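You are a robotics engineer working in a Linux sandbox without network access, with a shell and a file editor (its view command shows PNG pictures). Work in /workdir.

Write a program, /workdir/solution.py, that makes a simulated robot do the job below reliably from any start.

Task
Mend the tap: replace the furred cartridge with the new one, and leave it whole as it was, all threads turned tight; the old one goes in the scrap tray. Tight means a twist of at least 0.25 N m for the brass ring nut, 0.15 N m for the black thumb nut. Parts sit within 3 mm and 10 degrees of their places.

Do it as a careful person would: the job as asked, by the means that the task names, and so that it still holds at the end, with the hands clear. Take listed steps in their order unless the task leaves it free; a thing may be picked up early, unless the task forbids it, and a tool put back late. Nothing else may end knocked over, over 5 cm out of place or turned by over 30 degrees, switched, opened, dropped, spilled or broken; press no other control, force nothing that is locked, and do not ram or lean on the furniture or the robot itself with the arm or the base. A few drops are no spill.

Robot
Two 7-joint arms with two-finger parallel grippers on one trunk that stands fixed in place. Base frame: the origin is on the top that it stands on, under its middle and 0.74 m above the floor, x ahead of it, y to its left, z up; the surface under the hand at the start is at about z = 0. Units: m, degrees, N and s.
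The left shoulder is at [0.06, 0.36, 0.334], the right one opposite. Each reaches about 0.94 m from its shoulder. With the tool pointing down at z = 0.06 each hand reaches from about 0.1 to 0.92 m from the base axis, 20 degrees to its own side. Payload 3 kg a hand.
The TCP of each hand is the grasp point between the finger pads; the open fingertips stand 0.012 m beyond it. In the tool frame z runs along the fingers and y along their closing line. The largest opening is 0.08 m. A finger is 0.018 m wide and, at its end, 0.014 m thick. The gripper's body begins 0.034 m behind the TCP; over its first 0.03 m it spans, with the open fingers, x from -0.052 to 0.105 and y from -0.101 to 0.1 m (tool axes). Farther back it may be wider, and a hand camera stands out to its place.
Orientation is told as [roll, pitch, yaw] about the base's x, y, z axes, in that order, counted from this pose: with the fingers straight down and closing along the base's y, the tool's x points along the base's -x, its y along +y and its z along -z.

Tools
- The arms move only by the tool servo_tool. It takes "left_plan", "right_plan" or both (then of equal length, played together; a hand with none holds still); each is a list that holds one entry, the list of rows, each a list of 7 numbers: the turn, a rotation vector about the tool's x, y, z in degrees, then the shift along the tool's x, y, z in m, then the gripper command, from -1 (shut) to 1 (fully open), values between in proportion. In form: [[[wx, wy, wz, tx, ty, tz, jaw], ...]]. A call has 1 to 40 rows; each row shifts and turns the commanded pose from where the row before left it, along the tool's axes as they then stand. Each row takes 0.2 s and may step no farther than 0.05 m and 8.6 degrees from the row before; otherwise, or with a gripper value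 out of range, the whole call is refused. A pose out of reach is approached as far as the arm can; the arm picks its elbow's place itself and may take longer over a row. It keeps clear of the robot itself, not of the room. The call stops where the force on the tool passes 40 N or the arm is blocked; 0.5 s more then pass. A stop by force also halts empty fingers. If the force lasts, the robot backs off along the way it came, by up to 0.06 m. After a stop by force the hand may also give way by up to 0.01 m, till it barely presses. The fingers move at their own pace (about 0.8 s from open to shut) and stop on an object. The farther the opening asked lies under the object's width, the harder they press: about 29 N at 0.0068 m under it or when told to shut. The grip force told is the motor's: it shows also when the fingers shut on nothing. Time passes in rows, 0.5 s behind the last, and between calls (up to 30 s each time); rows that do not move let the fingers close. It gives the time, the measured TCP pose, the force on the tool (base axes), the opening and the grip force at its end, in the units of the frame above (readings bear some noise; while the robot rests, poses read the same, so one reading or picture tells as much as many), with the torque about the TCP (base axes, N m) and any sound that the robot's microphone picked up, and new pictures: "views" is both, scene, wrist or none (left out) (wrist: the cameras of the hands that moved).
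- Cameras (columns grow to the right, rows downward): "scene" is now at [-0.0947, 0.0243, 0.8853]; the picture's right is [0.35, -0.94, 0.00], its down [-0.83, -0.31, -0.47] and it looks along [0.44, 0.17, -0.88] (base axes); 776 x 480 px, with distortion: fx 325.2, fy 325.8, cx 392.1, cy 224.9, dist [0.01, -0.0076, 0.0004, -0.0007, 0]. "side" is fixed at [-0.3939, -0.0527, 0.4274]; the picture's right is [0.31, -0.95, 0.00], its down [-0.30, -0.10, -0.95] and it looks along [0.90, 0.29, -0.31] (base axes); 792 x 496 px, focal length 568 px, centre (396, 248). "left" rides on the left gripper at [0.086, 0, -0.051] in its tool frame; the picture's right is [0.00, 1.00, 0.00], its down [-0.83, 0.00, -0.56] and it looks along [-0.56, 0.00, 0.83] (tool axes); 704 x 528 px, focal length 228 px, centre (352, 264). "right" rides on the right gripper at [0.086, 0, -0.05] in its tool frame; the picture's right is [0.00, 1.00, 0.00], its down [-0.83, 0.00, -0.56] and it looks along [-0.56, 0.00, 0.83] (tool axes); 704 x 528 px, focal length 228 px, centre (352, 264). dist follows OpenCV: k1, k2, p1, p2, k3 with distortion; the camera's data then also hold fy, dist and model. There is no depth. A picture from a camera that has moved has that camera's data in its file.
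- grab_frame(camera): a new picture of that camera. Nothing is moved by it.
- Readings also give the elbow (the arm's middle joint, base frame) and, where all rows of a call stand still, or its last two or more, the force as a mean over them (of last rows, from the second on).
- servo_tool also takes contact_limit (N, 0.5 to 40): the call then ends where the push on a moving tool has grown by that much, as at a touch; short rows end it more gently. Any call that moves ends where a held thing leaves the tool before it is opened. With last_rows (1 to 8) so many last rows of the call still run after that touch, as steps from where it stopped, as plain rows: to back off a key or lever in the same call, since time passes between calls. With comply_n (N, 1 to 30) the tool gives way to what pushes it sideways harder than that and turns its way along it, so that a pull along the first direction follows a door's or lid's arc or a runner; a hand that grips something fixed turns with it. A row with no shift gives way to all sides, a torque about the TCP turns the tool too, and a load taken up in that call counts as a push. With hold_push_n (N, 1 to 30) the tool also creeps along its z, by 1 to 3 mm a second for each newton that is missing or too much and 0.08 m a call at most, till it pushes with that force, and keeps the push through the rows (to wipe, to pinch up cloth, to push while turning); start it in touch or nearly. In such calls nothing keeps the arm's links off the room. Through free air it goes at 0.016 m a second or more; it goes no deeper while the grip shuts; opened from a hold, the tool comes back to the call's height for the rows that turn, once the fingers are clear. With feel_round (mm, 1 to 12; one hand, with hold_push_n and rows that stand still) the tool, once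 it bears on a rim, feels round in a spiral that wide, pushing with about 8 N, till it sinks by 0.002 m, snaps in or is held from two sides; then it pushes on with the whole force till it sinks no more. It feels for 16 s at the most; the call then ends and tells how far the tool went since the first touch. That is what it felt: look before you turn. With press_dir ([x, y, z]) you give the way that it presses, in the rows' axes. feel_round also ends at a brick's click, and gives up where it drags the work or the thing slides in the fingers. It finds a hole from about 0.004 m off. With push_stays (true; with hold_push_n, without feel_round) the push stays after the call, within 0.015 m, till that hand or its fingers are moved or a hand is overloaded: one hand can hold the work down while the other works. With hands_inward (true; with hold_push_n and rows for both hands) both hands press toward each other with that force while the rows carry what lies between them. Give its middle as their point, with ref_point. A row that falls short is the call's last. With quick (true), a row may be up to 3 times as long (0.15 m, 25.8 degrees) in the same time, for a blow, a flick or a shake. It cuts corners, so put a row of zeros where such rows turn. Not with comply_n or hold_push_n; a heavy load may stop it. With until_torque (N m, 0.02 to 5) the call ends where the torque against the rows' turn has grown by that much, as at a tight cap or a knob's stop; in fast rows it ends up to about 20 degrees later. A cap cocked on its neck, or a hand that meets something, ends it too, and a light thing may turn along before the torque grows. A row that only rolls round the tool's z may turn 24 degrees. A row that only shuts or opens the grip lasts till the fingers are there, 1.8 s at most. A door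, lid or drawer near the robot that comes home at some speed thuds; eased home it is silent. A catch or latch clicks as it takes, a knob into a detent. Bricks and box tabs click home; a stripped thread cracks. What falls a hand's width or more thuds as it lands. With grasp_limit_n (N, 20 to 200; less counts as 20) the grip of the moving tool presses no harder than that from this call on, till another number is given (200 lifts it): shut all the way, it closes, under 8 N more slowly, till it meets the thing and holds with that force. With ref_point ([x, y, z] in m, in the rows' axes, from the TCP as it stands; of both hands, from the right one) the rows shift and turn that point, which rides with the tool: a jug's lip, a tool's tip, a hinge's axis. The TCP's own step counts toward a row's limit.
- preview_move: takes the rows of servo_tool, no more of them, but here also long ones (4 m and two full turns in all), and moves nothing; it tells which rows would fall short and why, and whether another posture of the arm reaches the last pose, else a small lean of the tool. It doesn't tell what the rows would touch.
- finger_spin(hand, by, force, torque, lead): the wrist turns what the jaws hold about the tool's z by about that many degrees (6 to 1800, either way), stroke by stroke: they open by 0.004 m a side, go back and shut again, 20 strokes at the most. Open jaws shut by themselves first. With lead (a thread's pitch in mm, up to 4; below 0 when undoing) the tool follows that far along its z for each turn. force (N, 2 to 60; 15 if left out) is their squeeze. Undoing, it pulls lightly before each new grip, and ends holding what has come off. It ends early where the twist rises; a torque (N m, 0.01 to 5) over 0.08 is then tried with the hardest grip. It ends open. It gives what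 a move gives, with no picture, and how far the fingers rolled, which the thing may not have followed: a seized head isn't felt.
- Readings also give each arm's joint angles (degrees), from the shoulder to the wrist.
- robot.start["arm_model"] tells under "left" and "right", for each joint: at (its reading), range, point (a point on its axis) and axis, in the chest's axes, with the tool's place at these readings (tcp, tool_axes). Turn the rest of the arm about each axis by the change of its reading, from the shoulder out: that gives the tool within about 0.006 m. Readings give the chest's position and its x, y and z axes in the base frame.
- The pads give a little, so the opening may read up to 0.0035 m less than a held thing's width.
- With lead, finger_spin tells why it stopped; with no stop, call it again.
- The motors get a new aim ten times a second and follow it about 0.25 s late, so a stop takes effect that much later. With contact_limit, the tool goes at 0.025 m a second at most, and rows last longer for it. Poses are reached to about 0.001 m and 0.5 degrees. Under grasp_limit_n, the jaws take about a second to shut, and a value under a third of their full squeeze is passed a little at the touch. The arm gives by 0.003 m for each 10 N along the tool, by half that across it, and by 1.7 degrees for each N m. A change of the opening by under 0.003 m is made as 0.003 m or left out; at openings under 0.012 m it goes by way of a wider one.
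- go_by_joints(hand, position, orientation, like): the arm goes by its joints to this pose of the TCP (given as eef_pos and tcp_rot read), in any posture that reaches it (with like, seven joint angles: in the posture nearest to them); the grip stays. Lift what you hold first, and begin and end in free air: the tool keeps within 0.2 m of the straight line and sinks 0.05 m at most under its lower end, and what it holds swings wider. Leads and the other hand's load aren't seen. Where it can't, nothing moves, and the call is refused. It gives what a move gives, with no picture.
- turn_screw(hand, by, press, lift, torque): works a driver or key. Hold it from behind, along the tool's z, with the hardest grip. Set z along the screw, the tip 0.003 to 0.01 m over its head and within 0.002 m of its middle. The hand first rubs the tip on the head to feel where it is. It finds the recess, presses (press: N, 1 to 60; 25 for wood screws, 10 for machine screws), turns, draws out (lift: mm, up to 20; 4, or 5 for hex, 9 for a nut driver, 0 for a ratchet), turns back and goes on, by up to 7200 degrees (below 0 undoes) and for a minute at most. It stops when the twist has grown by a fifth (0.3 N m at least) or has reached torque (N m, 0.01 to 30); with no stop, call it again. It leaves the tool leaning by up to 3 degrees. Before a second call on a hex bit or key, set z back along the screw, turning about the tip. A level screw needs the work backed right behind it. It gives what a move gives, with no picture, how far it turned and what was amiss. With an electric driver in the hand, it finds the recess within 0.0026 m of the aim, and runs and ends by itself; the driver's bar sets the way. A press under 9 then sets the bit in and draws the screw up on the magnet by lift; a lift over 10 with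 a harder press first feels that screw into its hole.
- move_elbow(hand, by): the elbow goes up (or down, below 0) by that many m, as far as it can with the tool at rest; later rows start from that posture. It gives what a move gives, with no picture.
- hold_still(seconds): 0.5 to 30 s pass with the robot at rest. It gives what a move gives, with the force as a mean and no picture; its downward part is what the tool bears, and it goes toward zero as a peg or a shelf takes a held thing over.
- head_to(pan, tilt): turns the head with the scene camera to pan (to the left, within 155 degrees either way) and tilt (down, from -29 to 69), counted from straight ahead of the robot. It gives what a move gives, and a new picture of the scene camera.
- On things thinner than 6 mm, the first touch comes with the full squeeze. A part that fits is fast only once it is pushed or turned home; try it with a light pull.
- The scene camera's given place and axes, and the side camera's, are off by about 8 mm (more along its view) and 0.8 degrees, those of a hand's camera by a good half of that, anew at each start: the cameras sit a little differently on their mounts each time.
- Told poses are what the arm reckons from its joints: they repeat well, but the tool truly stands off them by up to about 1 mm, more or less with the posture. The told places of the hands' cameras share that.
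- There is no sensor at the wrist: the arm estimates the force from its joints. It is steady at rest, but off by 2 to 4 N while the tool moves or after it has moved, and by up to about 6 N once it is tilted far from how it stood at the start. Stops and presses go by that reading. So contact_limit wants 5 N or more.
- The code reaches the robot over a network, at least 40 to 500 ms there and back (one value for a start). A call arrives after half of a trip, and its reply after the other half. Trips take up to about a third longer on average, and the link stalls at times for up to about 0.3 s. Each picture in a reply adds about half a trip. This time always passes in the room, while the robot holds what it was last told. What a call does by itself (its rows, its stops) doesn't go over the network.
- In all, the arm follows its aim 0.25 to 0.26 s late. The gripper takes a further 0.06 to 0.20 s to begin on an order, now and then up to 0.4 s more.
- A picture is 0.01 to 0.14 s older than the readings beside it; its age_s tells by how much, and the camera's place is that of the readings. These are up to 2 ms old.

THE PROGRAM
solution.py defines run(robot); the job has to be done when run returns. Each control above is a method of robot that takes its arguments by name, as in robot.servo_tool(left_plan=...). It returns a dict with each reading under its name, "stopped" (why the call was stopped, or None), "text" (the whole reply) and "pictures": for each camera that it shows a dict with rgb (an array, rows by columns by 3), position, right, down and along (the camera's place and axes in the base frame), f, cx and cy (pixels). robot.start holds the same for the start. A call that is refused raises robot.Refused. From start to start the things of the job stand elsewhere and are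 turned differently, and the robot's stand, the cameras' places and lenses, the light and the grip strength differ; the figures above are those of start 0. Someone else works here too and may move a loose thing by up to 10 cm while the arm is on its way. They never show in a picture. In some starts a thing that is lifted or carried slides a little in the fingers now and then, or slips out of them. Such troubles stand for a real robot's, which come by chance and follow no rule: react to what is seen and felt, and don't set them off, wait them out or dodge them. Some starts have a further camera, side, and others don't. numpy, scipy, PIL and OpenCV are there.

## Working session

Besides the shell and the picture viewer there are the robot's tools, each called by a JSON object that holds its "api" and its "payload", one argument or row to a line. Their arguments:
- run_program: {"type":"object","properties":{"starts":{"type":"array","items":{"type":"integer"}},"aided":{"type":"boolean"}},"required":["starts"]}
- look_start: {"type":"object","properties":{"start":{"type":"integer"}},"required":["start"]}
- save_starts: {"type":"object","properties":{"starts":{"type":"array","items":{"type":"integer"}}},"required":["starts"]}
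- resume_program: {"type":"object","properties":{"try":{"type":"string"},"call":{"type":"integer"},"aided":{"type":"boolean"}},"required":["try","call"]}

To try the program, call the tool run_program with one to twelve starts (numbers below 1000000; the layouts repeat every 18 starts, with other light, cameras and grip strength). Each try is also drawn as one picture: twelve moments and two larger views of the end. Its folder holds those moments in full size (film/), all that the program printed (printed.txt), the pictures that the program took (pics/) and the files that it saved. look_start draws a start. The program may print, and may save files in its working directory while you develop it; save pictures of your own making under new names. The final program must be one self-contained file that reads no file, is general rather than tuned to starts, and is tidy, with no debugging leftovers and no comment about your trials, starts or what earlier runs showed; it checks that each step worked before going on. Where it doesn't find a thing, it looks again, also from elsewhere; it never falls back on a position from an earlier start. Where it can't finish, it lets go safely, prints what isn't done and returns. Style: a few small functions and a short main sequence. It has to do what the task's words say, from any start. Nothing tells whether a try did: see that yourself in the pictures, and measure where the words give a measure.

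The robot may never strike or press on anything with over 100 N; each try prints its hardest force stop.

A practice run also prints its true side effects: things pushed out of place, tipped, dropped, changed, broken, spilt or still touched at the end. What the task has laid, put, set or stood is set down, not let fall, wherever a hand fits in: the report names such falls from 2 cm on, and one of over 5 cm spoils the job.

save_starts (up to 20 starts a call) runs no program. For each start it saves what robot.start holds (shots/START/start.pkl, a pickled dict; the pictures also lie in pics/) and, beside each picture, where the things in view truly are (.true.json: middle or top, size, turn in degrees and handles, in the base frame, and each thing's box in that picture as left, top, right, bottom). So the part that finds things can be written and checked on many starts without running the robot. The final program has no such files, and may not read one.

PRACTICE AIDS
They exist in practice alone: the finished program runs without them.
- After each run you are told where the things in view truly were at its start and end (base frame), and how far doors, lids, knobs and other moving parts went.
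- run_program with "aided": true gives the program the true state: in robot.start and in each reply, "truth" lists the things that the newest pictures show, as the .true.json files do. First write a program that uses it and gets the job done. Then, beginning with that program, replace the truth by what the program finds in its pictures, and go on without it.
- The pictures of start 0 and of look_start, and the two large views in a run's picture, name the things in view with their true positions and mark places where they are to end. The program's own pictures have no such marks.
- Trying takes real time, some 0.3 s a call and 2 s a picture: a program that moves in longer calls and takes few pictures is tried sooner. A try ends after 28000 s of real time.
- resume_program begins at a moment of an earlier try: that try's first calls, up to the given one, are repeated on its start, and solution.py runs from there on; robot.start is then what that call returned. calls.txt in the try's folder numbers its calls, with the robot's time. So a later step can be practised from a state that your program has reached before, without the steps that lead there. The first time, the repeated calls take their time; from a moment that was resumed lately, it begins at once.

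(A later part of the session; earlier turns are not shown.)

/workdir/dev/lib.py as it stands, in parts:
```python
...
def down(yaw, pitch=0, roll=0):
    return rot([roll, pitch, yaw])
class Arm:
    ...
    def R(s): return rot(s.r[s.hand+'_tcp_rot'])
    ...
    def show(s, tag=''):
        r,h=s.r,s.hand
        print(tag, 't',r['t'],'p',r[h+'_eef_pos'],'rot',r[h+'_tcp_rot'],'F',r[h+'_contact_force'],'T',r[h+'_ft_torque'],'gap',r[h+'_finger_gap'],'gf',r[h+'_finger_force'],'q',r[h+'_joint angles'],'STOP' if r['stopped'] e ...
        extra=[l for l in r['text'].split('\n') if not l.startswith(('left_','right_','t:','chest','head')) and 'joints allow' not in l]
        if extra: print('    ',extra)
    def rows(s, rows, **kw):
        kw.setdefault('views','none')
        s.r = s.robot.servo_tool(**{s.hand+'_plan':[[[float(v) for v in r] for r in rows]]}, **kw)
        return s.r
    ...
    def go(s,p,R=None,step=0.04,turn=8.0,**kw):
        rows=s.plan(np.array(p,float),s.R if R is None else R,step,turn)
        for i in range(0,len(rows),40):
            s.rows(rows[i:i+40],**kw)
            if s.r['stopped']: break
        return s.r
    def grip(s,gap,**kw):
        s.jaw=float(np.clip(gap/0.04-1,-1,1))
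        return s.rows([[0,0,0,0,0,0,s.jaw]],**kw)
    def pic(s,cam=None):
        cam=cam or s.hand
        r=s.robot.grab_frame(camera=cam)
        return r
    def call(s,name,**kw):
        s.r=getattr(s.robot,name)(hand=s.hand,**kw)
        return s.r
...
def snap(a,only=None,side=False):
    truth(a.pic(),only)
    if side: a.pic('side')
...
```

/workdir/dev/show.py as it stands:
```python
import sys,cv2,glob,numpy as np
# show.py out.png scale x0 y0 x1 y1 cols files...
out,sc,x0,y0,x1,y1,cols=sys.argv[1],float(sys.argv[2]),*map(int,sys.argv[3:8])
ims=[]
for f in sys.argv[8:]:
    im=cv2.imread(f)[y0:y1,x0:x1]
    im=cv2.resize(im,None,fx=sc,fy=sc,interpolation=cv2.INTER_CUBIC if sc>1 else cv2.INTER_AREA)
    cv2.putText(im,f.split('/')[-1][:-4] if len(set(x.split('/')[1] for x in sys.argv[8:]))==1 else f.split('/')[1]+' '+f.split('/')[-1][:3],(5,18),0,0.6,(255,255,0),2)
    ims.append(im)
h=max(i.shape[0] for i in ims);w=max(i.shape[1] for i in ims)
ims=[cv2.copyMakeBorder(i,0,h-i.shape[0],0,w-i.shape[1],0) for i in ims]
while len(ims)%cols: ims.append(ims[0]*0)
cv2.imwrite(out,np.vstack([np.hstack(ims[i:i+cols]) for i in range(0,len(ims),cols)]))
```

View /workdir/pics/a.png

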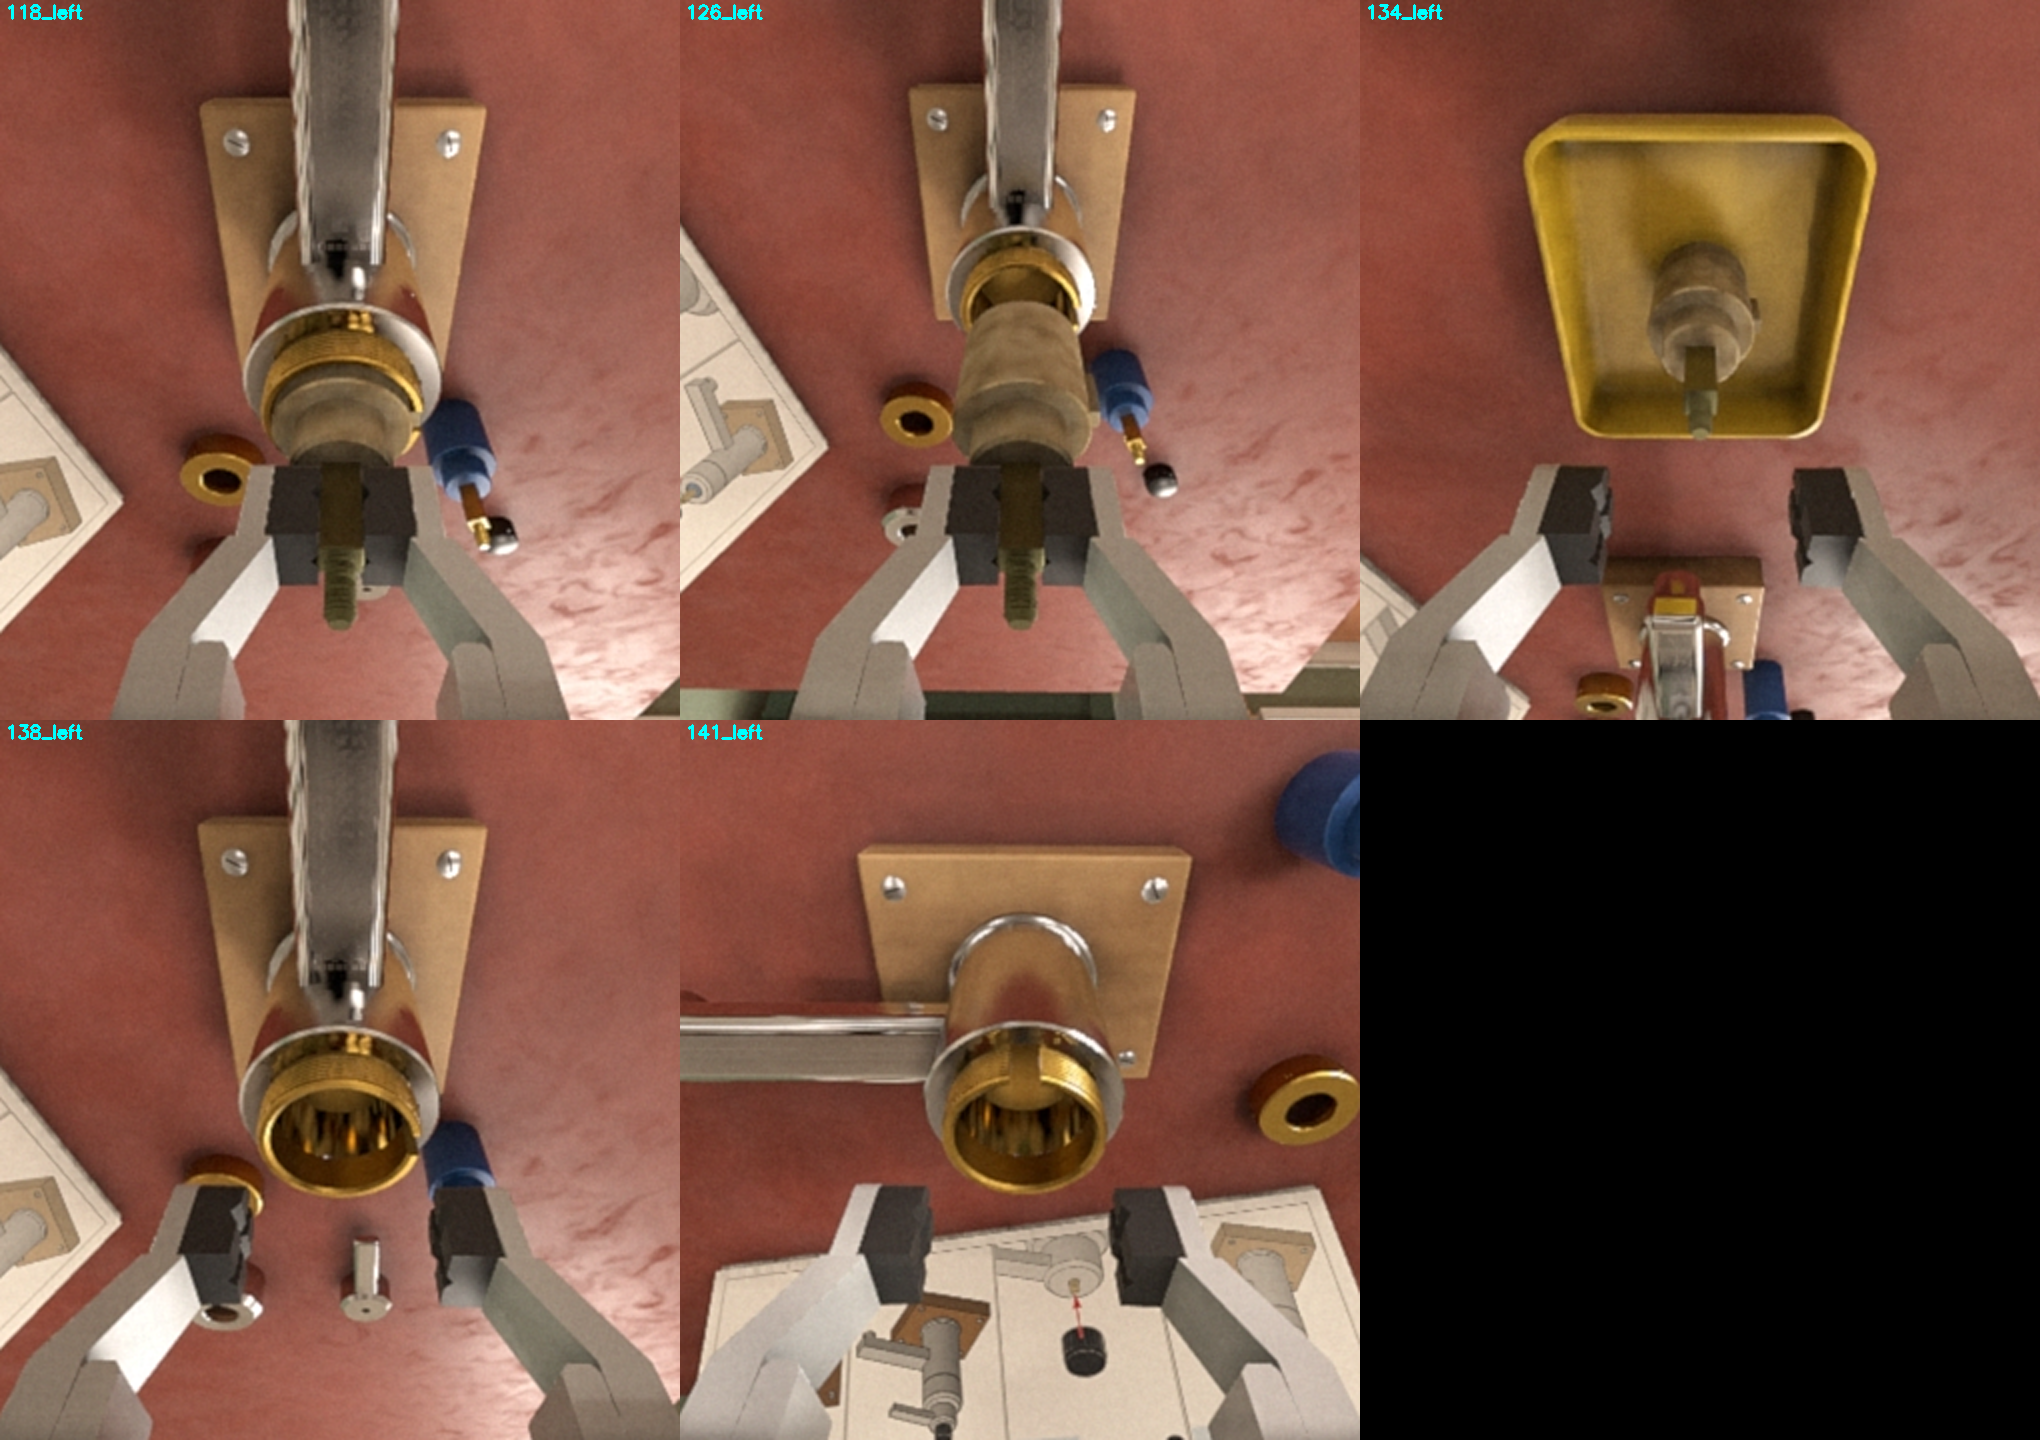

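```bash
cd /workdir; cat runs/006_start0/calls.txt | sed -n 112,120p | tr '\n' ';'
cat >> dev/lib.py <<'EOF'
def fine(a,p,R,tol=0.0004,n=4):
    p=np.array(p,float)
    a.go(p,R)
    for i in range(n):
        if np.linalg.norm(a.p-p)<tol: break
        a.go(p,R)
def find(r,name):
    return [t for t in r['truth'] if t['name']==name][0]
def creep(a,z,lim=6,step=0.002,**kw):
    d=a.p[2]-z; n=max(1,int(np.ceil(abs(d)/step)))
    a.rows([[0,0,0,*(a.R.T@np.array([0,0,-d/n])),a.jaw]]*n,contact_limit=lim,**kw)
    a.r['text']=a.r['text'].replace("the force on the tool changed by as much as was asked; the commanded pose now lies on the row's line, as far along as the tool got",'touch')
    if a.r['stopped']: a.r['stopped']=a.r['stopped'][:20]
EOF
cat > dev/e6.py <<'EOF'
def run(robot):
    a=Arm(robot,'left'); a.jaw=0
    tap=np.array([0.375,0.247])
    C=np.array([0.409,0.372])+0.0015*np.array([np.cos(np.radians(250)),np.sin(np.radians(250))])
    a.go([*C,0.2],down(-110)); a.show()
    a.go([*C,0.11],down(-110)); a.show()
    snap(a,['cartridge'])
    fine(a,[*C,0.063],down(-110)); a.show()
    a.grip(0); a.show('stem')
    a.go([*C,0.2],down(-110)); a.show()
    fine(a,[*tap,0.2],down(-45)); a.show()
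    snap(a,['cartridge'])
    fine(a,[*tap,0.182],down(-45)); a.show()
    snap(a,['cartridge'])
    for k in range(4):
        creep(a,0.138,lim=8); a.show('in')
        snap(a,['cartridge'])
        if a.p[2]<0.1425: break
    a.grip(0.04); a.show()
    a.go([*tap,0.23],down(45)); a.show()
    snap(a,['cartridge'])
    P=np.array([0.5305,0.3])
    a.grip(0.07)
    a.go([*P,0.23]); fine(a,[*P,0.024],down(45)); a.show()
    a.grip(0); a.show('ring')
    a.go([*P,0.23]); a.go([*tap,0.23]); fine(a,[*tap,0.18],down(45)); a.show()
    snap(a,['ring'])
    creep(a,0.12,lim=6); a.show('on')
    snap(a,['ring'])
    for i in range(7):
        a.call('finger_spin',by=360,lead=1.5,force=25,torque=0.4); a.show('spin')
        snap(a,['ring'])
        if a.r['stopped']: break
EOF
cat dev/lib.py dev/e6.py > solution.py
```

```text
112 356.5 s servo_tool;113 358.5 s servo_tool;114 359.7 s servo_tool;115 359.8 s grab_frame;116 359.9 s grab_frame;117 363.0 s servo_tool;118 363.1 s grab_frame;119 365.0 s servo_tool;120 365.8 s servo_tool;
```

{"api": "resume_program", "payload": {
  "try": "006_start0",
  "call": 119,
  "aided": true
}}

```text
start 0: the program ran to its end; ended at 414 s after 40 calls; force stops 0; side effects: mixer cartridge is still touched; picture: runs/007_start0/film.png
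truly, at the start (base frame, m): cartridge middle [0.409, 0.372, 0.04], turned 160.0 degrees; mixer lever middle [0.353, 0.226, 0.139], turned -135.0 degrees; chrome cover middle [0.375, 0.247, 0.112], turned -135.0 degrees; black thumb nut middle [0.375, 0.247, 0.158], turned -135.0 degrees; mixer scrap top [0.184, 0.071, 0.004], turned -135.0 degrees; leaflet middle [0.581, 0.045, 0.133], turned -122.0 degrees
truly, at the end (base frame, m): cartridge middle [0.374, 0.248, 0.118], turned -135.0 degrees; mixer lever middle [0.529, 0.429, 0.011], turned -134.0 degrees; brass ring nut middle [0.531, 0.301, 0.009], turned 45.0 degrees; chrome cover middle [0.62, 0.371, 0.014], turned -134.0 degrees; black thumb nut middle [0.451, 0.481, 0.009], turned 39.0 degrees; furred cartridge middle [0.182, 0.072, 0.044], turned -135.0 degrees; mixer scrap top [0.184, 0.071, 0.004], turned -135.0 degrees; leaflet middle [0.581, 0.045, 0.133], turned -122.0 degrees; scrap tray middle [0.184, 0.071, 0.015], turned -135.0 degrees
rtridge [0.374, 0.248, 0.159] [0.035, 0.038, 0.079] yaw -135.0 tilt 1 [0.119, 0.199]
      TRUE furred cartridge [0.182, 0.072, 0.044] [0.035, 0.038, 0.079] yaw -135.0 tilt 0 [0.004, 0.083]
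in t 389.8 p [0.3751, 0.2472, 0.1412] rot [0.0, -0.1, -45.4] F [-1.3, 0.0, 1.3] T [0.07, 0.06, 0.23] gap 0.0085 gf 29.2 q [-12.7, -15.8, 38.2, 167.3, 21.9, 26.9, -40.7] STOP stopped in row 23 (l
     ['stopped in row 23 (left hand): touch']
      TRUE cartridge [0.374, 0.248, 0.118] [0.035, 0.038, 0.079] yaw -135.0 tilt 1 [0.078, 0.157]
      TRUE furred cartridge [0.182, 0.072, 0.044] [0.035, 0.038, 0.079] yaw -135.0 tilt 0 [0.004, 0.083]
 t 390.9 p [0.3751, 0.2472, 0.1411] rot [0.0, -0.1, -45.4] F [-0.7, -0.2, 0.4] T [0.07, 0.07, 0.18] gap 0.0395 gf 0.0 q [-12.7, -15.7, 38.2, 167.3, 21.8, 26.8, -40.7]  
 t 394.0 p [0.375, 0.2472, 0.2304] rot [0.0, 0.1, 45.1] F [0.5, -0.5, -0.5] T [0.16, 0.12, -0.14] gap 0.0395 gf 0.1 q [-23.2, -40.2, 47.0, 162.3, 35.9, 53.6, 38.0]  
      TRUE cartridge [0.374, 0.248, 0.118] [0.035, 0.038, 0.079] yaw -135.0 tilt 1 [0.078, 0.157]
      TRUE furred cartridge [0.182, 0.072, 0.044] [0.035, 0.038, 0.079] yaw -135.0 tilt 0 [0.004, 0.083]
 t 402.0 p [0.531, 0.3, 0.0236] rot [0.1, -0.3, 45.0] F [0.5, -0.2, 0.2] T [-0.11, 0.09, 0.06] gap 0.0696 gf 0.1 q [-30.5, 31.6, 30.8, 136.5, -46.8, 21.9, 86.0]  
ring t 403.7 p [0.5304, 0.3005, 0.0239] rot [0.1, -0.2, 45.0] F [-1.1, -1.2, 0.3] T [-0.03, -0.06, 0.07] gap 0.048 gf 29.4 q [-30.6, 31.5, 30.8, 136.7, -46.8, 21.8, 85.9]  
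 t 409.6 p [0.3753, 0.247, 0.1801] rot [0.1, 0.1, 45.0] F [-0.8, 0.1, -0.6] T [0.0, -0.02, 0.07] gap 0.0 gf 23.1 q [-27.2, -32.0, 55.0, 164.5, 39.8, 42.7, 36.6]  
      TRUE brass ring nut [0.531, 0.301, 0.009] [0.048, 0.048, 0.017] yaw 45.0 tilt 0 [0.0, 0.017]
on t 412.1 p [0.3755, 0.2469, 0.1695] rot [0.1, 0.1, 45.0] F [0.4, -0.1, -1.8] T [0.14, 0.07, 0.26] gap 0.0 gf 22.7 q [-28.1, -29.5, 56.5, 164.9, 39.9, 39.9, 36.8] STOP stopped in row 8 (le
     ['stopped in row 8 (left hand): touch']
      TRUE brass ring nut [0.531, 0.301, 0.009] [0.048, 0.048, 0.017] yaw 45.0 tilt 0 [0.0, 0.017]
spin t 414.3 p [0.3755, 0.2469, 0.1695] rot [0.1, 0.1, 45.0] F [0.3, 0.1, -2.0] T [0.13, 0.09, 0.26] gap 0.0 gf 22.5 q [-28.1, -29.5, 56.5, 164.9, 39.9, 39.9, 36.8] STOP the jaws are shut, and hold nothing
     ['fingers rolled: 0.0', 'strokes: 0', 'stopped: the jaws are shut, and hold nothing']
      TRUE brass ring nut [0.531, 0.301, 0.009] [0.048, 0.048, 0.017] yaw 45.0 tilt 0 [0.0, 0.017]
```

```bash
cd /workdir; d=$(ls -d runs/* | tail -1); grep -v furred $d/printed.txt | sed 's/ q \[[^]]*\]//' | cut -c1-260; tail -3 $d/calls.txt; python3 dev/show.py pics/a.png 1.3 202 160 502 440 5 $(ls $d/pics/*left.png | head -10)
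```

```text
 t 369.2 p [0.4083, 0.3712, 0.1983] rot [-0.1, -0.4, -110.2] F [-1.6, -1.5, -1.2] T [0.21, -0.11, 0.05] gap 0.0395 gf 0.0  
 t 371.2 p [0.4089, 0.3709, 0.1103] rot [0.2, 0.0, -109.9] F [0.4, -1.6, 0.5] T [0.13, 0.01, 0.14] gap 0.0395 gf 0.0  
      TRUE cartridge [0.409, 0.372, 0.04] [0.035, 0.038, 0.079] yaw 160.0 tilt 0 [0.0, 0.079]
 t 375.8 p [0.408, 0.3715, 0.063] rot [0.2, -0.2, -109.9] F [0.3, 0.8, -1.4] T [0.06, 0.03, 0.14] gap 0.0395 gf 0.0  
stem t 377.0 p [0.4081, 0.3716, 0.063] rot [-0.2, -0.5, -109.9] F [-0.8, 0.5, -1.7] T [-0.01, -0.08, 0.06] gap 0.0085 gf 29.6  
 t 378.5 p [0.4079, 0.3696, 0.2001] rot [0.1, 0.3, -109.8] F [0.0, -0.3, -1.7] T [0.04, 0.05, 0.04] gap 0.0085 gf 29.2  
 t 383.3 p [0.3748, 0.247, 0.1999] rot [0.1, -0.2, -44.9] F [-0.1, -0.5, -1.3] T [0.08, 0.28, 0.07] gap 0.0085 gf 28.8  
      TRUE cartridge [0.374, 0.248, 0.176] [0.035, 0.038, 0.079] yaw -135.0 tilt 1 [0.137, 0.216]
 t 384.3 p [0.3752, 0.2468, 0.1821] rot [0.0, -0.1, -45.4] F [0.7, -0.2, -0.4] T [0.0, 0.01, 0.17] gap 0.0085 gf 28.9  
      TRUE cartridge [0.374, 0.248, 0.159] [0.035, 0.038, 0.079] yaw -135.0 tilt 1 [0.119, 0.199]
in t 389.8 p [0.3751, 0.2472, 0.1412] rot [0.0, -0.1, -45.4] F [-1.3, 0.0, 1.3] T [0.07, 0.06, 0.23] gap 0.0085 gf 29.2 STOP stopped in row 23 (l
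     ['stopped in row 23 (left hand): touch']
      TRUE cartridge [0.374, 0.248, 0.118] [0.035, 0.038, 0.079] yaw -135.0 tilt 1 [0.078, 0.157]
 t 390.9 p [0.3751, 0.2472, 0.1411] rot [0.0, -0.1, -45.4] F [-0.7, -0.2, 0.4] T [0.07, 0.07, 0.18] gap 0.0395 gf 0.0  
 t 394.0 p [0.375, 0.2472, 0.2304] rot [0.0, 0.1, 45.1] F [0.5, -0.5, -0.5] T [0.16, 0.12, -0.14] gap 0.0395 gf 0.1  
      TRUE cartridge [0.374, 0.248, 0.118] [0.035, 0.038, 0.079] yaw -135.0 tilt 1 [0.078, 0.157]
 t 402.0 p [0.531, 0.3, 0.0236] rot [0.1, -0.3, 45.0] F [0.5, -0.2, 0.2] T [-0.11, 0.09, 0.06] gap 0.0696 gf 0.1  
ring t 403.7 p [0.5304, 0.3005, 0.0239] rot [0.1, -0.2, 45.0] F [-1.1, -1.2, 0.3] T [-0.03, -0.06, 0.07] gap 0.048 gf 29.4  
 t 409.6 p [0.3753, 0.247, 0.1801] rot [0.1, 0.1, 45.0] F [-0.8, 0.1, -0.6] T [0.0, -0.02, 0.07] gap 0.0 gf 23.1  
      TRUE brass ring nut [0.531, 0.301, 0.009] [0.048, 0.048, 0.017] yaw 45.0 tilt 0 [0.0, 0.017]
on t 412.1 p [0.3755, 0.2469, 0.1695] rot [0.1, 0.1, 45.0] F [0.4, -0.1, -1.8] T [0.14, 0.07, 0.26] gap 0.0 gf 22.7 STOP stopped in row 8 (le
     ['stopped in row 8 (left hand): touch']
      TRUE brass ring nut [0.531, 0.301, 0.009] [0.048, 0.048, 0.017] yaw 45.0 tilt 0 [0.0, 0.017]
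spin t 414.3 p [0.3755, 0.2469, 0.1695] rot [0.1, 0.1, 45.0] F [0.3, 0.1, -2.0] T [0.13, 0.09, 0.26] gap 0.0 gf 22.5 STOP the jaws are shut, and hold nothing
     ['fingers rolled: 0.0', 'strokes: 0', 'stopped: the jaws are shut, and hold nothing']
      TRUE brass ring nut [0.531, 0.301, 0.009] [0.048, 0.048, 0.017] yaw 45.0 tilt 0 [0.0, 0.017]
157 412.2 s grab_frame
158 414.3 s finger_spin
159 414.4 s grab_frame
```

View /workdir/pics/a.png

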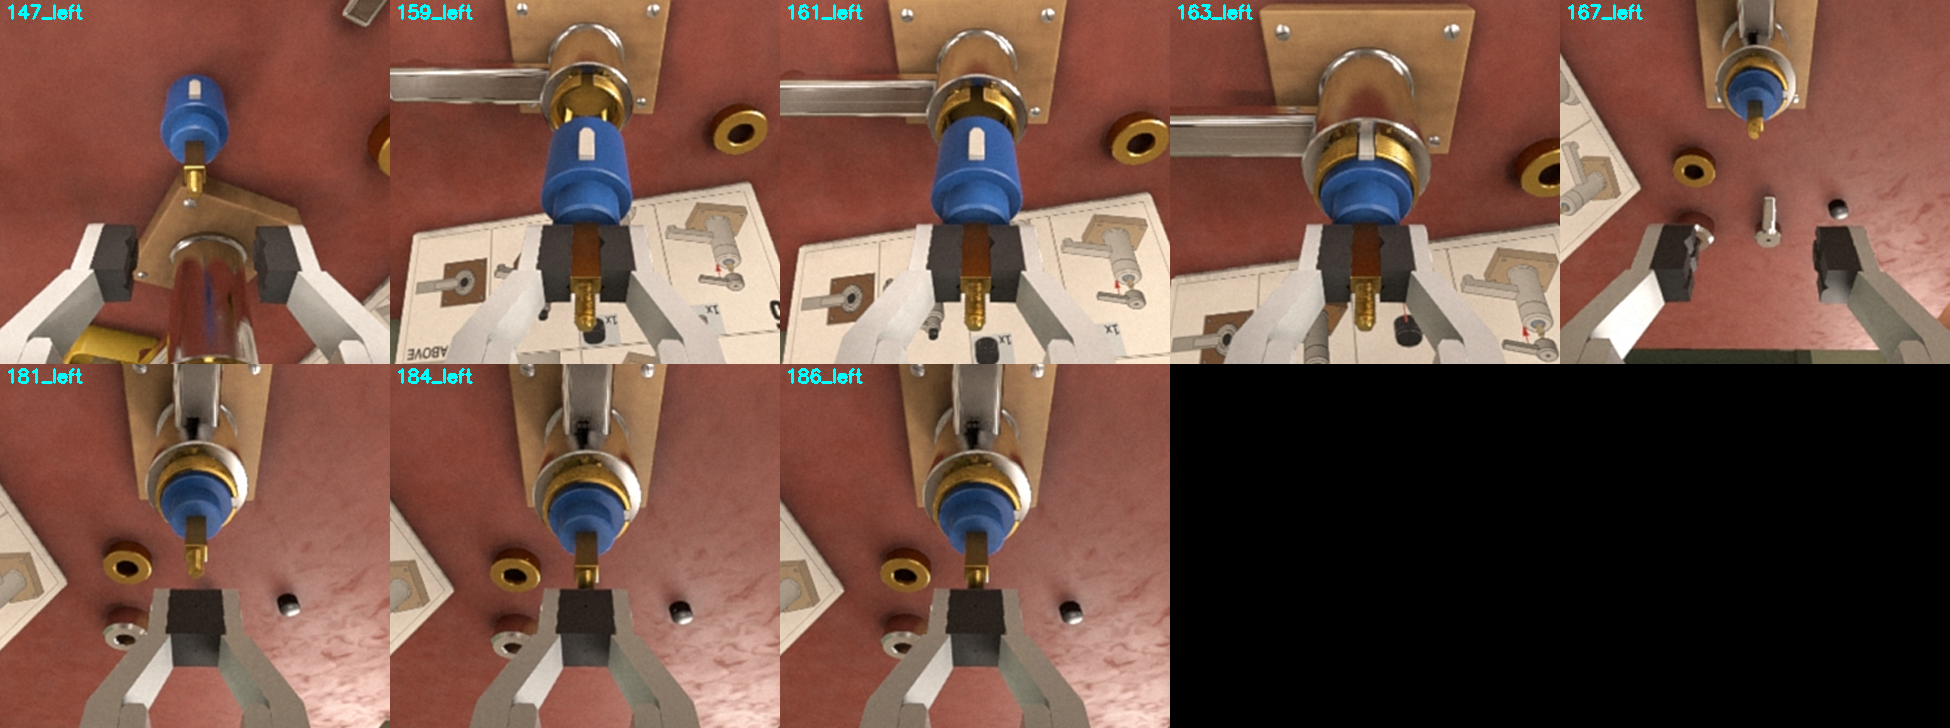

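```bash
cd /workdir; cat runs/007_start0/calls.txt | sed -n 140,156p | tr '\n' ';'
cat > dev/e7.py <<'EOF'
def run(robot):
    a=Arm(robot,'left'); a.jaw=-1
    a.show('start')
    P=np.array([0.5305,0.3])
    a.go([*P,0.23]); a.show('lift')
    print(a.r['text'])
    snap(a,['ring'])
EOF
cat dev/lib.py dev/e7.py > solution.py
```

```text
140 394.0 s servo_tool;141 394.1 s grab_frame;142 395.4 s servo_tool;143 397.0 s servo_tool;144 398.8 s servo_tool;145 399.6 s servo_tool;146 400.4 s servo_tool;147 401.2 s servo_tool;148 402.0 s servo_tool;149 403.7 s servo_tool;150 405.4 s servo_tool;151 407.0 s servo_tool;152 408.0 s servo_tool;153 408.9 s servo_tool;154 409.6 s servo_tool;155 409.7 s grab_frame;156 412.1 s servo_tool;
```

{"api": "resume_program", "payload": {
  "try": "007_start0",
  "call": 149,
  "aided": true
}}

```text
start 0: the program ran to its end; ended at 406 s after 2 calls; force stops 0; side effects: mixer nut is still touched; picture: runs/008_start0/film.png
truly, at the start (base frame, m): cartridge middle [0.409, 0.372, 0.04], turned 160.0 degrees; mixer lever middle [0.353, 0.226, 0.139], turned -135.0 degrees; chrome cover middle [0.375, 0.247, 0.112], turned -135.0 degrees; black thumb nut middle [0.375, 0.247, 0.158], turned -135.0 degrees; mixer scrap top [0.184, 0.071, 0.004], turned -135.0 degrees; leaflet middle [0.581, 0.045, 0.133], turned -122.0 degrees
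truly, at the end (base frame, m): cartridge middle [0.374, 0.248, 0.118], turned -135.0 degrees; mixer lever middle [0.529, 0.429, 0.011], turned -134.0 degrees; brass ring nut middle [0.53, 0.299, 0.215], turned 45.0 degrees; chrome cover middle [0.62, 0.371, 0.014], turned -134.0 degrees; black thumb nut middle [0.451, 0.481, 0.009], turned 39.0 degrees; furred cartridge middle [0.182, 0.072, 0.044], turned -135.0 degrees; mixer scrap top [0.184, 0.071, 0.004], turned -135.0 degrees; leaflet middle [0.581, 0.045, 0.133], turned -122.0 degrees
start t 403.7 p [0.5306, 0.3006, 0.024] rot [0.1, -0.2, 45.0] F [-1.1, -1.2, 0.3] T [-0.03, -0.06, 0.07] gap 0.048 gf 29.0 q [-30.6, 31.5, 30.8, 136.7, -46.8, 21.8, 85.9]  
lift t 405.6 p [0.5306, 0.2997, 0.23] rot [0.1, -0.2, 45.0] F [-0.6, -1.0, -0.6] T [0.1, 0.04, 0.02] gap 0.048 gf 29.1 q [-54.2, -8.6, 61.6, 139.8, 10.5, 44.7, 44.7]  
t: 405.6
left_eef_pos: [0.5306, 0.2997, 0.23]
left_tcp_rot: [0.1, -0.2, 45.0]
left_contact_force: [-0.6, -1.0, -0.6]
left_ft_torque: [0.1, 0.04, 0.02]
left_finger_gap: 0.048
left_finger_force: 29.1
left_joint angles: [-54.2, -8.6, 61.6, 139.8, 10.5, 44.7, 44.7]
left_elbow: [0.114, 0.311, 0.6519]
right_eef_pos: [0.5768, 0.0426, 0.3973]
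right_tcp_rot: [-0.1, 0.1, 0.0]
right_contact_force: [0.5, 0.1, 0.4]
right_ft_torque: [-0.03, 0.01, 0.08]
right_finger_gap: 0.08
right_finger_force: 0.1
right_joint angles: [35.4, 17.7, 3.0, 85.2, -0.9, 77.2, 38.5]
right_elbow: [0.2001, -0.2549, 0.61]
left joints allow a turn about the tool's z of: [260.0, -110.0]
chest position: [0.0002, -0.0001, 0.3341]
chest axes: [[1.0, 0.0, 0.0], [0.0, 1.0, 0.0], [0.0, 0.0, 1.0]]
head pan, tilt: [20.4, 61.7]
      TRUE brass ring nut [0.53, 0.299, 0.215] [0.048, 0.048, 0.017] yaw 45.0 tilt 0 [0.206, 0.223]
```

```bash
cd /workdir; 
cat > dev/e8.py <<'EOF'
def run(robot):
    a=Arm(robot,'left'); a.jaw=-1
    tap=np.array([0.375,0.247])
    a.go([*tap,0.23]); fine(a,[*tap,0.18],down(45)); a.show()
    creep(a,0.12,lim=6); a.show('on')
    snap(a,['ring'])
    for i in range(7):
        a.call('finger_spin',by=360,lead=1.5,force=25,torque=0.4); a.show('spin')
        snap(a,['ring'])
        if a.r['stopped']: break
    a.grip(0.08)
    a.go([*tap,0.23],down(45))
    P=np.array([0.62,0.371])
    a.go([*P,0.23]); fine(a,[*P,0.0265],down(45)); a.show()
    a.grip(0); a.show('cover')
    a.go([*P,0.23]); a.show()
    a.go([*tap,0.23]); fine(a,[*tap,0.19],down(45)); a.show()
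    creep(a,0.12,lim=6); a.show('on')
    snap(a,['cover'])
    creep(a,0.119,lim=20); a.show('press')
    snap(a,['cover'])
    a.grip(0.08); a.show()
    a.go([*tap,0.23],down(45))
    snap(a,['cover'])
    P=np.array([0.55,0.45])
    a.grip(0.06)
    a.go([*P,0.23]); fine(a,[*P,0.0139],down(45)); a.show()
    a.grip(0); a.show('lever')
    a.go([*P,0.23]); a.show()
    a.go([*tap,0.23]); fine(a,[*tap,0.178],down(45)); a.show()
    snap(a,['lever'])
    creep(a,0.138,lim=6); a.show('on')
    snap(a,['lever'])
EOF
cat dev/lib.py dev/e8.py > solution.py
```

```text
(no output)
```

{"api": "resume_program", "payload": {
  "try": "008_start0",
  "call": 150,
  "aided": true
}}

```text
start 0: the program ran to its end; ended at 466 s after 49 calls; force stops 0; side effects: mixer lever is still touched; picture: runs/009_start0/film.png
truly, at the start (base frame, m): cartridge middle [0.409, 0.372, 0.04], turned 160.0 degrees; mixer lever middle [0.353, 0.226, 0.139], turned -135.0 degrees; chrome cover middle [0.375, 0.247, 0.112], turned -135.0 degrees; black thumb nut middle [0.375, 0.247, 0.158], turned -135.0 degrees; mixer scrap top [0.184, 0.071, 0.004], turned -135.0 degrees; leaflet middle [0.581, 0.045, 0.133], turned -122.0 degrees
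truly, at the end (base frame, m): cartridge middle [0.374, 0.248, 0.118], turned -135.0 degrees; mixer lever middle [0.354, 0.225, 0.162], turned -134.0 degrees; chrome cover middle [0.373, 0.247, 0.135], turned -135.0 degrees; black thumb nut middle [0.451, 0.481, 0.009], turned 39.0 degrees; furred cartridge middle [0.182, 0.072, 0.044], turned -135.0 degrees; mixer scrap top [0.184, 0.071, 0.004], turned -135.0 degrees; leaflet middle [0.581, 0.045, 0.133], turned -122.0 degrees; scrap tray middle [0.184, 0.071, 0.015], turned -135.0 degrees
 [0.0, -1.2, -1.0] T [0.31, 0.05, 0.03] gap 0.0549 gf 29.1 q [-36.4, 40.1, 32.4, 120.4, -42.0, 30.9, 71.8]  
 t 429.4 p [0.6185, 0.3703, 0.2301] rot [-0.1, 0.0, 44.8] F [0.1, 0.7, -0.3] T [0.07, -0.1, 0.0] gap 0.0549 gf 29.1 q [-53.1, 14.7, 53.5, 122.8, -15.6, 49.3, 54.6]  
 t 435.6 p [0.3746, 0.2471, 0.1898] rot [-0.1, -0.1, 44.8] F [-0.5, -0.1, 0.4] T [0.02, 0.03, 0.06] gap 0.0549 gf 28.4 q [-27.3, -35.1, 54.7, 164.3, 41.0, 45.6, 35.5]  
on t 440.4 p [0.3745, 0.2478, 0.1516] rot [-0.1, -0.1, 44.8] F [-0.1, 0.3, 1.1] T [0.09, 0.11, 0.03] gap 0.0549 gf 29.5 q [-31.1, -26.1, 60.6, 165.5, 41.4, 35.3, 35.9] STOP stopped in row 21 (l
     ['stopped in row 21 (left hand): touch']
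      TRUE chrome cover [0.374, 0.247, 0.139] [0.055, 0.055, 0.028] yaw -134.0 tilt 0 [0.125, 0.153]
press t 443.0 p [0.375, 0.2475, 0.1439] rot [0.3, 0.0, 44.9] F [-1.2, -0.4, -1.1] T [0.12, -0.09, 0.07] gap 0.0553 gf 29.3 q [-32.6, -23.9, 62.1, 165.4, 40.4, 33.4, 36.7] STOP stopped in row 9 (le
     ['stopped in row 9 (left hand): touch']
      TRUE chrome cover [0.375, 0.247, 0.137] [0.055, 0.055, 0.028] yaw -135.0 tilt 5 [0.12, 0.155]
 t 444.3 p [0.3742, 0.2471, 0.144] rot [-0.1, 0.2, 44.9] F [0.0, -0.4, -1.0] T [0.08, 0.06, 0.08] gap 0.08 gf 0.0 q [-32.0, -23.9, 61.6, 165.6, 41.2, 33.2, 36.1]  
      TRUE chrome cover [0.374, 0.247, 0.136] [0.055, 0.055, 0.028] yaw -135.0 tilt 7 [0.117, 0.154]
 t 455.2 p [0.5502, 0.4489, 0.014] rot [0.0, 0.3, 44.9] F [1.0, 0.7, -1.1] T [-0.05, 0.2, 0.04] gap 0.0601 gf 0.0 q [-42.2, 34.0, 26.2, 132.1, -40.9, 21.9, 63.6]  
lever t 456.4 p [0.5503, 0.449, 0.014] rot [0.0, 0.3, 44.9] F [1.6, -0.3, -1.1] T [-0.02, 0.23, 0.0] gap 0.0374 gf 29.2 q [-42.2, 34.0, 26.2, 132.1, -40.9, 21.9, 63.6]  
 t 459.0 p [0.5495, 0.4506, 0.2284] rot [0.0, 0.2, 44.8] F [0.6, -1.2, -3.7] T [0.25, 0.15, 0.04] gap 0.0374 gf 28.5 q [-59.5, -0.3, 49.0, 135.4, 0.5, 44.9, 34.0]  
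 t 463.8 p [0.3751, 0.2473, 0.178] rot [-0.2, -0.1, 45.2] F [-0.9, -0.4, -2.6] T [0.14, -0.11, 0.1] gap 0.0374 gf 28.3 q [-30.1, -33.8, 58.5, 164.4, 43.5, 43.6, 34.4]  
      TRUE mixer lever [0.354, 0.226, 0.174] [0.099, 0.038, 0.021] yaw -134.0 tilt 0 [0.163, 0.185]
on t 466.2 p [0.3748, 0.2464, 0.1659] rot [-0.2, -0.1, 45.3] F [2.0, -0.3, -1.7] T [0.12, 0.15, 0.11] gap 0.0374 gf 29.3 q [-31.2, -31.0, 60.5, 164.8, 43.8, 40.3, 34.5] STOP stopped in row 9 (le
     ['stopped in row 9 (left hand): touch']
      TRUE mixer lever [0.354, 0.225, 0.162] [0.099, 0.038, 0.021] yaw -134.0 tilt 0 [0.151, 0.173]
```

```bash
cd /workdir; d=$(ls -d runs/* | tail -1); grep -v furred $d/printed.txt | sed 's/ q \[[^]]*\]//' | cut -c1-260 | head -22; tail -3 $d/calls.txt
```

```text
 t 411.6 p [0.3745, 0.2466, 0.1797] rot [-0.1, -0.2, 45.0] F [0.8, -0.7, -1.0] T [0.29, 0.1, 0.05] gap 0.0 gf 17.8  
on t 413.7 p [0.3753, 0.2467, 0.1692] rot [0.0, -0.2, 45.0] F [-0.7, -0.8, 0.9] T [0.01, 0.03, 0.06] gap 0.0 gf 17.7 STOP stopped in row 8 (le
     ['stopped in row 8 (left hand): touch']
      TRUE brass ring nut [0.372, 0.247, 0.12] [0.048, 0.048, 0.017] yaw 53.0 tilt 18 [0.101, 0.139]
spin t 416.0 p [0.3753, 0.2467, 0.1692] rot [0.0, -0.2, 45.0] F [-0.5, -0.5, 0.6] T [-0.01, -0.01, 0.06] gap 0.0 gf 17.8 STOP the jaws are shut, and hold nothing
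     ['fingers rolled: 0.0', 'strokes: 0', 'stopped: the jaws are shut, and hold nothing']
      TRUE brass ring nut [0.372, 0.247, 0.12] [0.048, 0.048, 0.017] yaw 53.0 tilt 18 [0.101, 0.139]
 t 425.8 p [0.6202, 0.3715, 0.0266] rot [-0.1, 0.0, 45.1] F [-1.3, -0.4, -0.9] T [0.28, -0.01, 0.03] gap 0.0797 gf 0.1  
cover t 427.6 p [0.6201, 0.3715, 0.0265] rot [-0.1, 0.0, 44.8] F [0.0, -1.2, -1.0] T [0.31, 0.05, 0.03] gap 0.0549 gf 29.1  
 t 429.4 p [0.6185, 0.3703, 0.2301] rot [-0.1, 0.0, 44.8] F [0.1, 0.7, -0.3] T [0.07, -0.1, 0.0] gap 0.0549 gf 29.1  
 t 435.6 p [0.3746, 0.2471, 0.1898] rot [-0.1, -0.1, 44.8] F [-0.5, -0.1, 0.4] T [0.02, 0.03, 0.06] gap 0.0549 gf 28.4  
on t 440.4 p [0.3745, 0.2478, 0.1516] rot [-0.1, -0.1, 44.8] F [-0.1, 0.3, 1.1] T [0.09, 0.11, 0.03] gap 0.0549 gf 29.5 STOP stopped in row 21 (l
     ['stopped in row 21 (left hand): touch']
      TRUE chrome cover [0.374, 0.247, 0.139] [0.055, 0.055, 0.028] yaw -134.0 tilt 0 [0.125, 0.153]
press t 443.0 p [0.375, 0.2475, 0.1439] rot [0.3, 0.0, 44.9] F [-1.2, -0.4, -1.1] T [0.12, -0.09, 0.07] gap 0.0553 gf 29.3 STOP stopped in row 9 (le
     ['stopped in row 9 (left hand): touch']
      TRUE chrome cover [0.375, 0.247, 0.137] [0.055, 0.055, 0.028] yaw -135.0 tilt 5 [0.12, 0.155]
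 t 444.3 p [0.3742, 0.2471, 0.144] rot [-0.1, 0.2, 44.9] F [0.0, -0.4, -1.0] T [0.08, 0.06, 0.08] gap 0.08 gf 0.0  
      TRUE chrome cover [0.374, 0.247, 0.136] [0.055, 0.055, 0.028] yaw -135.0 tilt 7 [0.117, 0.154]
 t 455.2 p [0.5502, 0.4489, 0.014] rot [0.0, 0.3, 44.9] F [1.0, 0.7, -1.1] T [-0.05, 0.2, 0.04] gap 0.0601 gf 0.0  
lever t 456.4 p [0.5503, 0.449, 0.014] rot [0.0, 0.3, 44.9] F [1.6, -0.3, -1.1] T [-0.02, 0.23, 0.0] gap 0.0374 gf 29.2  
 t 459.0 p [0.5495, 0.4506, 0.2284] rot [0.0, 0.2, 44.8] F [0.6, -1.2, -3.7] T [0.25, 0.15, 0.04] gap 0.0374 gf 28.5  
197 463.8 s grab_frame
198 466.2 s servo_tool
199 466.3 s grab_frame
```

```bash
cd /workdir; 
cat > dev/e9.py <<'EOF'
def run(robot):
    a=Arm(robot,'left'); a.jaw=0.75
    P=np.array([0.5305,0.3])
    for z in (0.024,0.017,0.024,0.017):
        a.grip(0.07)
        r=a.pic(); t=find(r,'brass ring nut'); P=np.array(t['centre'][:2])
        fine(a,[*P,z],down(45))
        a.grip(0); a.show('grip')
        for k in range(6):
            a.go([*(P+[0.03*(k%2),0]),0.2 if k<4 else 0.04]); 
            r=a.pic(); t=find(r,'brass ring nut')
            print(k,a.r['t'],a.gap,np.round(a.p-t['centre'],4),t['tilt'],a.r['stopped'])
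        creep(a,0.01); a.show()
        a.grip(0.07)
        a.go([*P,0.05])
EOF
cat dev/lib.py dev/e9.py > solution.py
```

```text
(no output)
```

{"api": "resume_program", "payload": {
  "try": "007_start0",
  "call": 148,
  "aided": true
}}

```text
start 0: the program ran to its end; ended at 473 s after 89 calls; force stops 3, the hardest at 143 N; side effects: none; picture: runs/010_start0/film.png
truly, at the start (base frame, m): cartridge middle [0.409, 0.372, 0.04], turned 160.0 degrees; mixer lever middle [0.353, 0.226, 0.139], turned -135.0 degrees; chrome cover middle [0.375, 0.247, 0.112], turned -135.0 degrees; black thumb nut middle [0.375, 0.247, 0.158], turned -135.0 degrees; mixer scrap top [0.184, 0.071, 0.004], turned -135.0 degrees; leaflet middle [0.581, 0.045, 0.133], turned -122.0 degrees
truly, at the end (base frame, m): cartridge middle [0.403, 0.431, 0.019], turned 178.0 degrees; mixer lever middle [0.529, 0.429, 0.011], turned -134.0 degrees; brass ring nut middle [0.583, 0.297, 0.009], turned 77.0 degrees; chrome cover middle [0.62, 0.371, 0.014], turned -134.0 degrees; black thumb nut middle [0.451, 0.481, 0.009], turned 39.0 degrees; furred cartridge middle [0.182, 0.072, 0.044], turned -135.0 degrees; mixer scrap top [0.184, 0.071, 0.004], turned -135.0 degrees; leaflet middle [0.59, 0.038, 0.133], turned -124.0 degrees; scrap tray middle [0.184, 0.071, 0.015], turned -135.0 degrees
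4.8] F [1.0, -0.8, 0.4] T [0.02, 0.11, 0.29] gap 0.0488 gf 28.7 q [-15.2, 28.4, 17.8, 139.3, -32.6, 15.9, 77.1]  
     ['stops so far: 2, the hardest at 143 N']
0 425.9 0.0488 [0.0012 0.0001 0.0098] 0 None
1 426.9 0.0488 [0.0002 0.0002 0.0083] 0 None
2 427.9 0.0488 [0.0005 0.0007 0.0088] 0 None
3 428.8 0.0488 [ 0.0003 -0.0001  0.0087] 0 None
4 430.6 0.0488 [ 0.0003 -0.0002  0.0091] 0 None
5 431.5 0.0488 [0.0004 0.0006 0.0086] 0 None
 t 434.5 p [0.5525, 0.2937, 0.0224] rot [-0.1, 0.2, 44.8] F [0.0, 0.9, 0.5] T [-0.06, 0.14, 0.06] gap 0.0488 gf 29.0 q [-17.7, 30.6, 20.7, 134.0, -31.3, 19.8, 75.0] STOP stopped in row 11 (l
     ['stops so far: 2, the hardest at 143 N', 'stopped in row 11 (left hand): touch']
grip t 444.0 p [0.5521, 0.294, 0.0241] rot [-0.1, -0.2, 45.0] F [1.0, -0.7, -0.8] T [0.12, 0.05, 0.02] gap 0.0484 gf 28.9 q [-16.8, 30.0, 19.9, 134.4, -31.0, 19.4, 75.1]  
     ['stops so far: 2, the hardest at 143 N']
0 445.3 0.006 [ 0.0025 -0.0055  0.1341] 0 stopped in row 4 (left hand): the held thing left the tool; the commanded pose is now the measured one
1 446.6 0.0 [ 0.0331 -0.0061  0.1916] 0 None
2 447.5 0.0 [ 0.0029 -0.0054  0.1904] 0 None
3 448.5 0.0 [ 0.0328 -0.0066  0.1907] 0 None
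4 450.2 0.0 [ 0.004  -0.0059  0.031 ] 0 None
5 451.3 0.0 [ 0.0166 -0.0064  0.0311] 0 stopped in row 1 (left hand): the force on the tool passed its limit at 40 N (the readings are from after the stop); the commanded pose is now the measured one
 t 453.6 p [0.5657, 0.2945, 0.0301] rot [-0.4, 0.0, 45.0] F [-0.7, -0.3, 0.0] T [0.03, -0.1, 0.02] gap 0.0 gf 19.5 q [-17.0, 30.3, 20.4, 132.3, -28.6, 21.0, 72.7] STOP stopped in row 8 (le
     ['stops so far: 3, the hardest at 143 N', 'stopped in row 8 (left hand): touch']
grip t 462.3 p [0.549, 0.3008, 0.0177] rot [0.0, 0.0, 44.9] F [-0.3, -0.3, -0.8] T [0.07, -0.06, 0.0] gap 0.0488 gf 29.4 q [-15.7, 30.5, 18.1, 134.8, -30.0, 18.3, 73.6]  
     ['stops so far: 3, the hardest at 143 N']
0 464.1 0.0488 [0.0005 0.0001 0.0095] 0 None
1 465.2 0.0488 [0.0007 0.0004 0.009 ] 0 None
2 466.1 0.0488 [0.0005 0.0007 0.0092] 0 None
3 467.1 0.0488 [0.0005 0.0007 0.009 ] 0 None
4 468.9 0.0488 [0.0005 0.0007 0.0088] 0 None
5 469.8 0.0488 [0.0004 0.0003 0.009 ] 0 None
 t 471.5 p [0.5791, 0.3003, 0.0361] rot [-0.2, 0.0, 44.9] F [-1.2, 0.0, -1.5] T [0.05, -0.04, 0.0] gap 0.0488 gf 29.2 q [-18.2, 30.8, 21.4, 130.0, -27.9, 23.2, 71.3] STOP stopped in row 4 (le
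     ['stops so far: 3, the hardest at 143 N', 'stopped in row 4 (left hand): touch']
```

```bash
cd /workdir; d=$(ls -d runs/* | tail -1); grep -v furred $d/printed.txt | sed 's/ q \[[^]]*\]//' | cut -c1-260 | head -24; tail -3 $d/calls.txt
```

```text
grip t 408.7 p [0.5346, 0.3016, 0.0292] rot [-1.2, -0.3, 44.9] F [-4.4, 2.2, 20.8] T [0.36, 0.21, 0.04] gap 0.0 gf 19.8  
     ['stops so far: 2, the hardest at 143 N']
0 410.5 0.0 [0.0077 0.0083 0.1845] 0 None
1 411.4 0.0 [0.0394 0.0077 0.1907] 0 None
2 412.4 0.0 [0.0085 0.008  0.1911] 0 None
3 413.3 0.0 [0.039  0.0082 0.1906] 0 None
4 415.1 0.0 [0.0092 0.0077 0.0311] 0 None
5 416.1 0.0 [0.0405 0.008  0.0314] 0 None
 t 417.9 p [0.562, 0.3011, 0.0339] rot [-1.7, -0.1, 44.8] F [0.6, 0.5, 0.4] T [0.01, 0.06, 0.02] gap 0.0 gf 20.2 STOP stopped in row 5 (le
     ['stops so far: 2, the hardest at 143 N', 'stopped in row 5 (left hand): touch']
grip t 424.3 p [0.5222, 0.293, 0.0173] rot [0.1, -0.1, 44.8] F [1.0, -0.8, 0.4] T [0.02, 0.11, 0.29] gap 0.0488 gf 28.7  
     ['stops so far: 2, the hardest at 143 N']
0 425.9 0.0488 [0.0012 0.0001 0.0098] 0 None
1 426.9 0.0488 [0.0002 0.0002 0.0083] 0 None
2 427.9 0.0488 [0.0005 0.0007 0.0088] 0 None
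3 428.8 0.0488 [ 0.0003 -0.0001  0.0087] 0 None
4 430.6 0.0488 [ 0.0003 -0.0002  0.0091] 0 None
5 431.5 0.0488 [0.0004 0.0006 0.0086] 0 None
 t 434.5 p [0.5525, 0.2937, 0.0224] rot [-0.1, 0.2, 44.8] F [0.0, 0.9, 0.5] T [-0.06, 0.14, 0.06] gap 0.0488 gf 29.0 STOP stopped in row 11 (l
     ['stops so far: 2, the hardest at 143 N', 'stopped in row 11 (left hand): touch']
grip t 444.0 p [0.5521, 0.294, 0.0241] rot [-0.1, -0.2, 45.0] F [1.0, -0.7, -0.8] T [0.12, 0.05, 0.02] gap 0.0484 gf 28.9  
     ['stops so far: 2, the hardest at 143 N']
0 445.3 0.006 [ 0.0025 -0.0055  0.1341] 0 stopped in row 4 (left hand): the held thing left the tool; the commanded pose is now the measured one
1 446.6 0.0 [ 0.0331 -0.0061  0.1916] 0 None
235 471.5 s servo_tool
236 472.4 s servo_tool
237 473.2 s servo_tool
```

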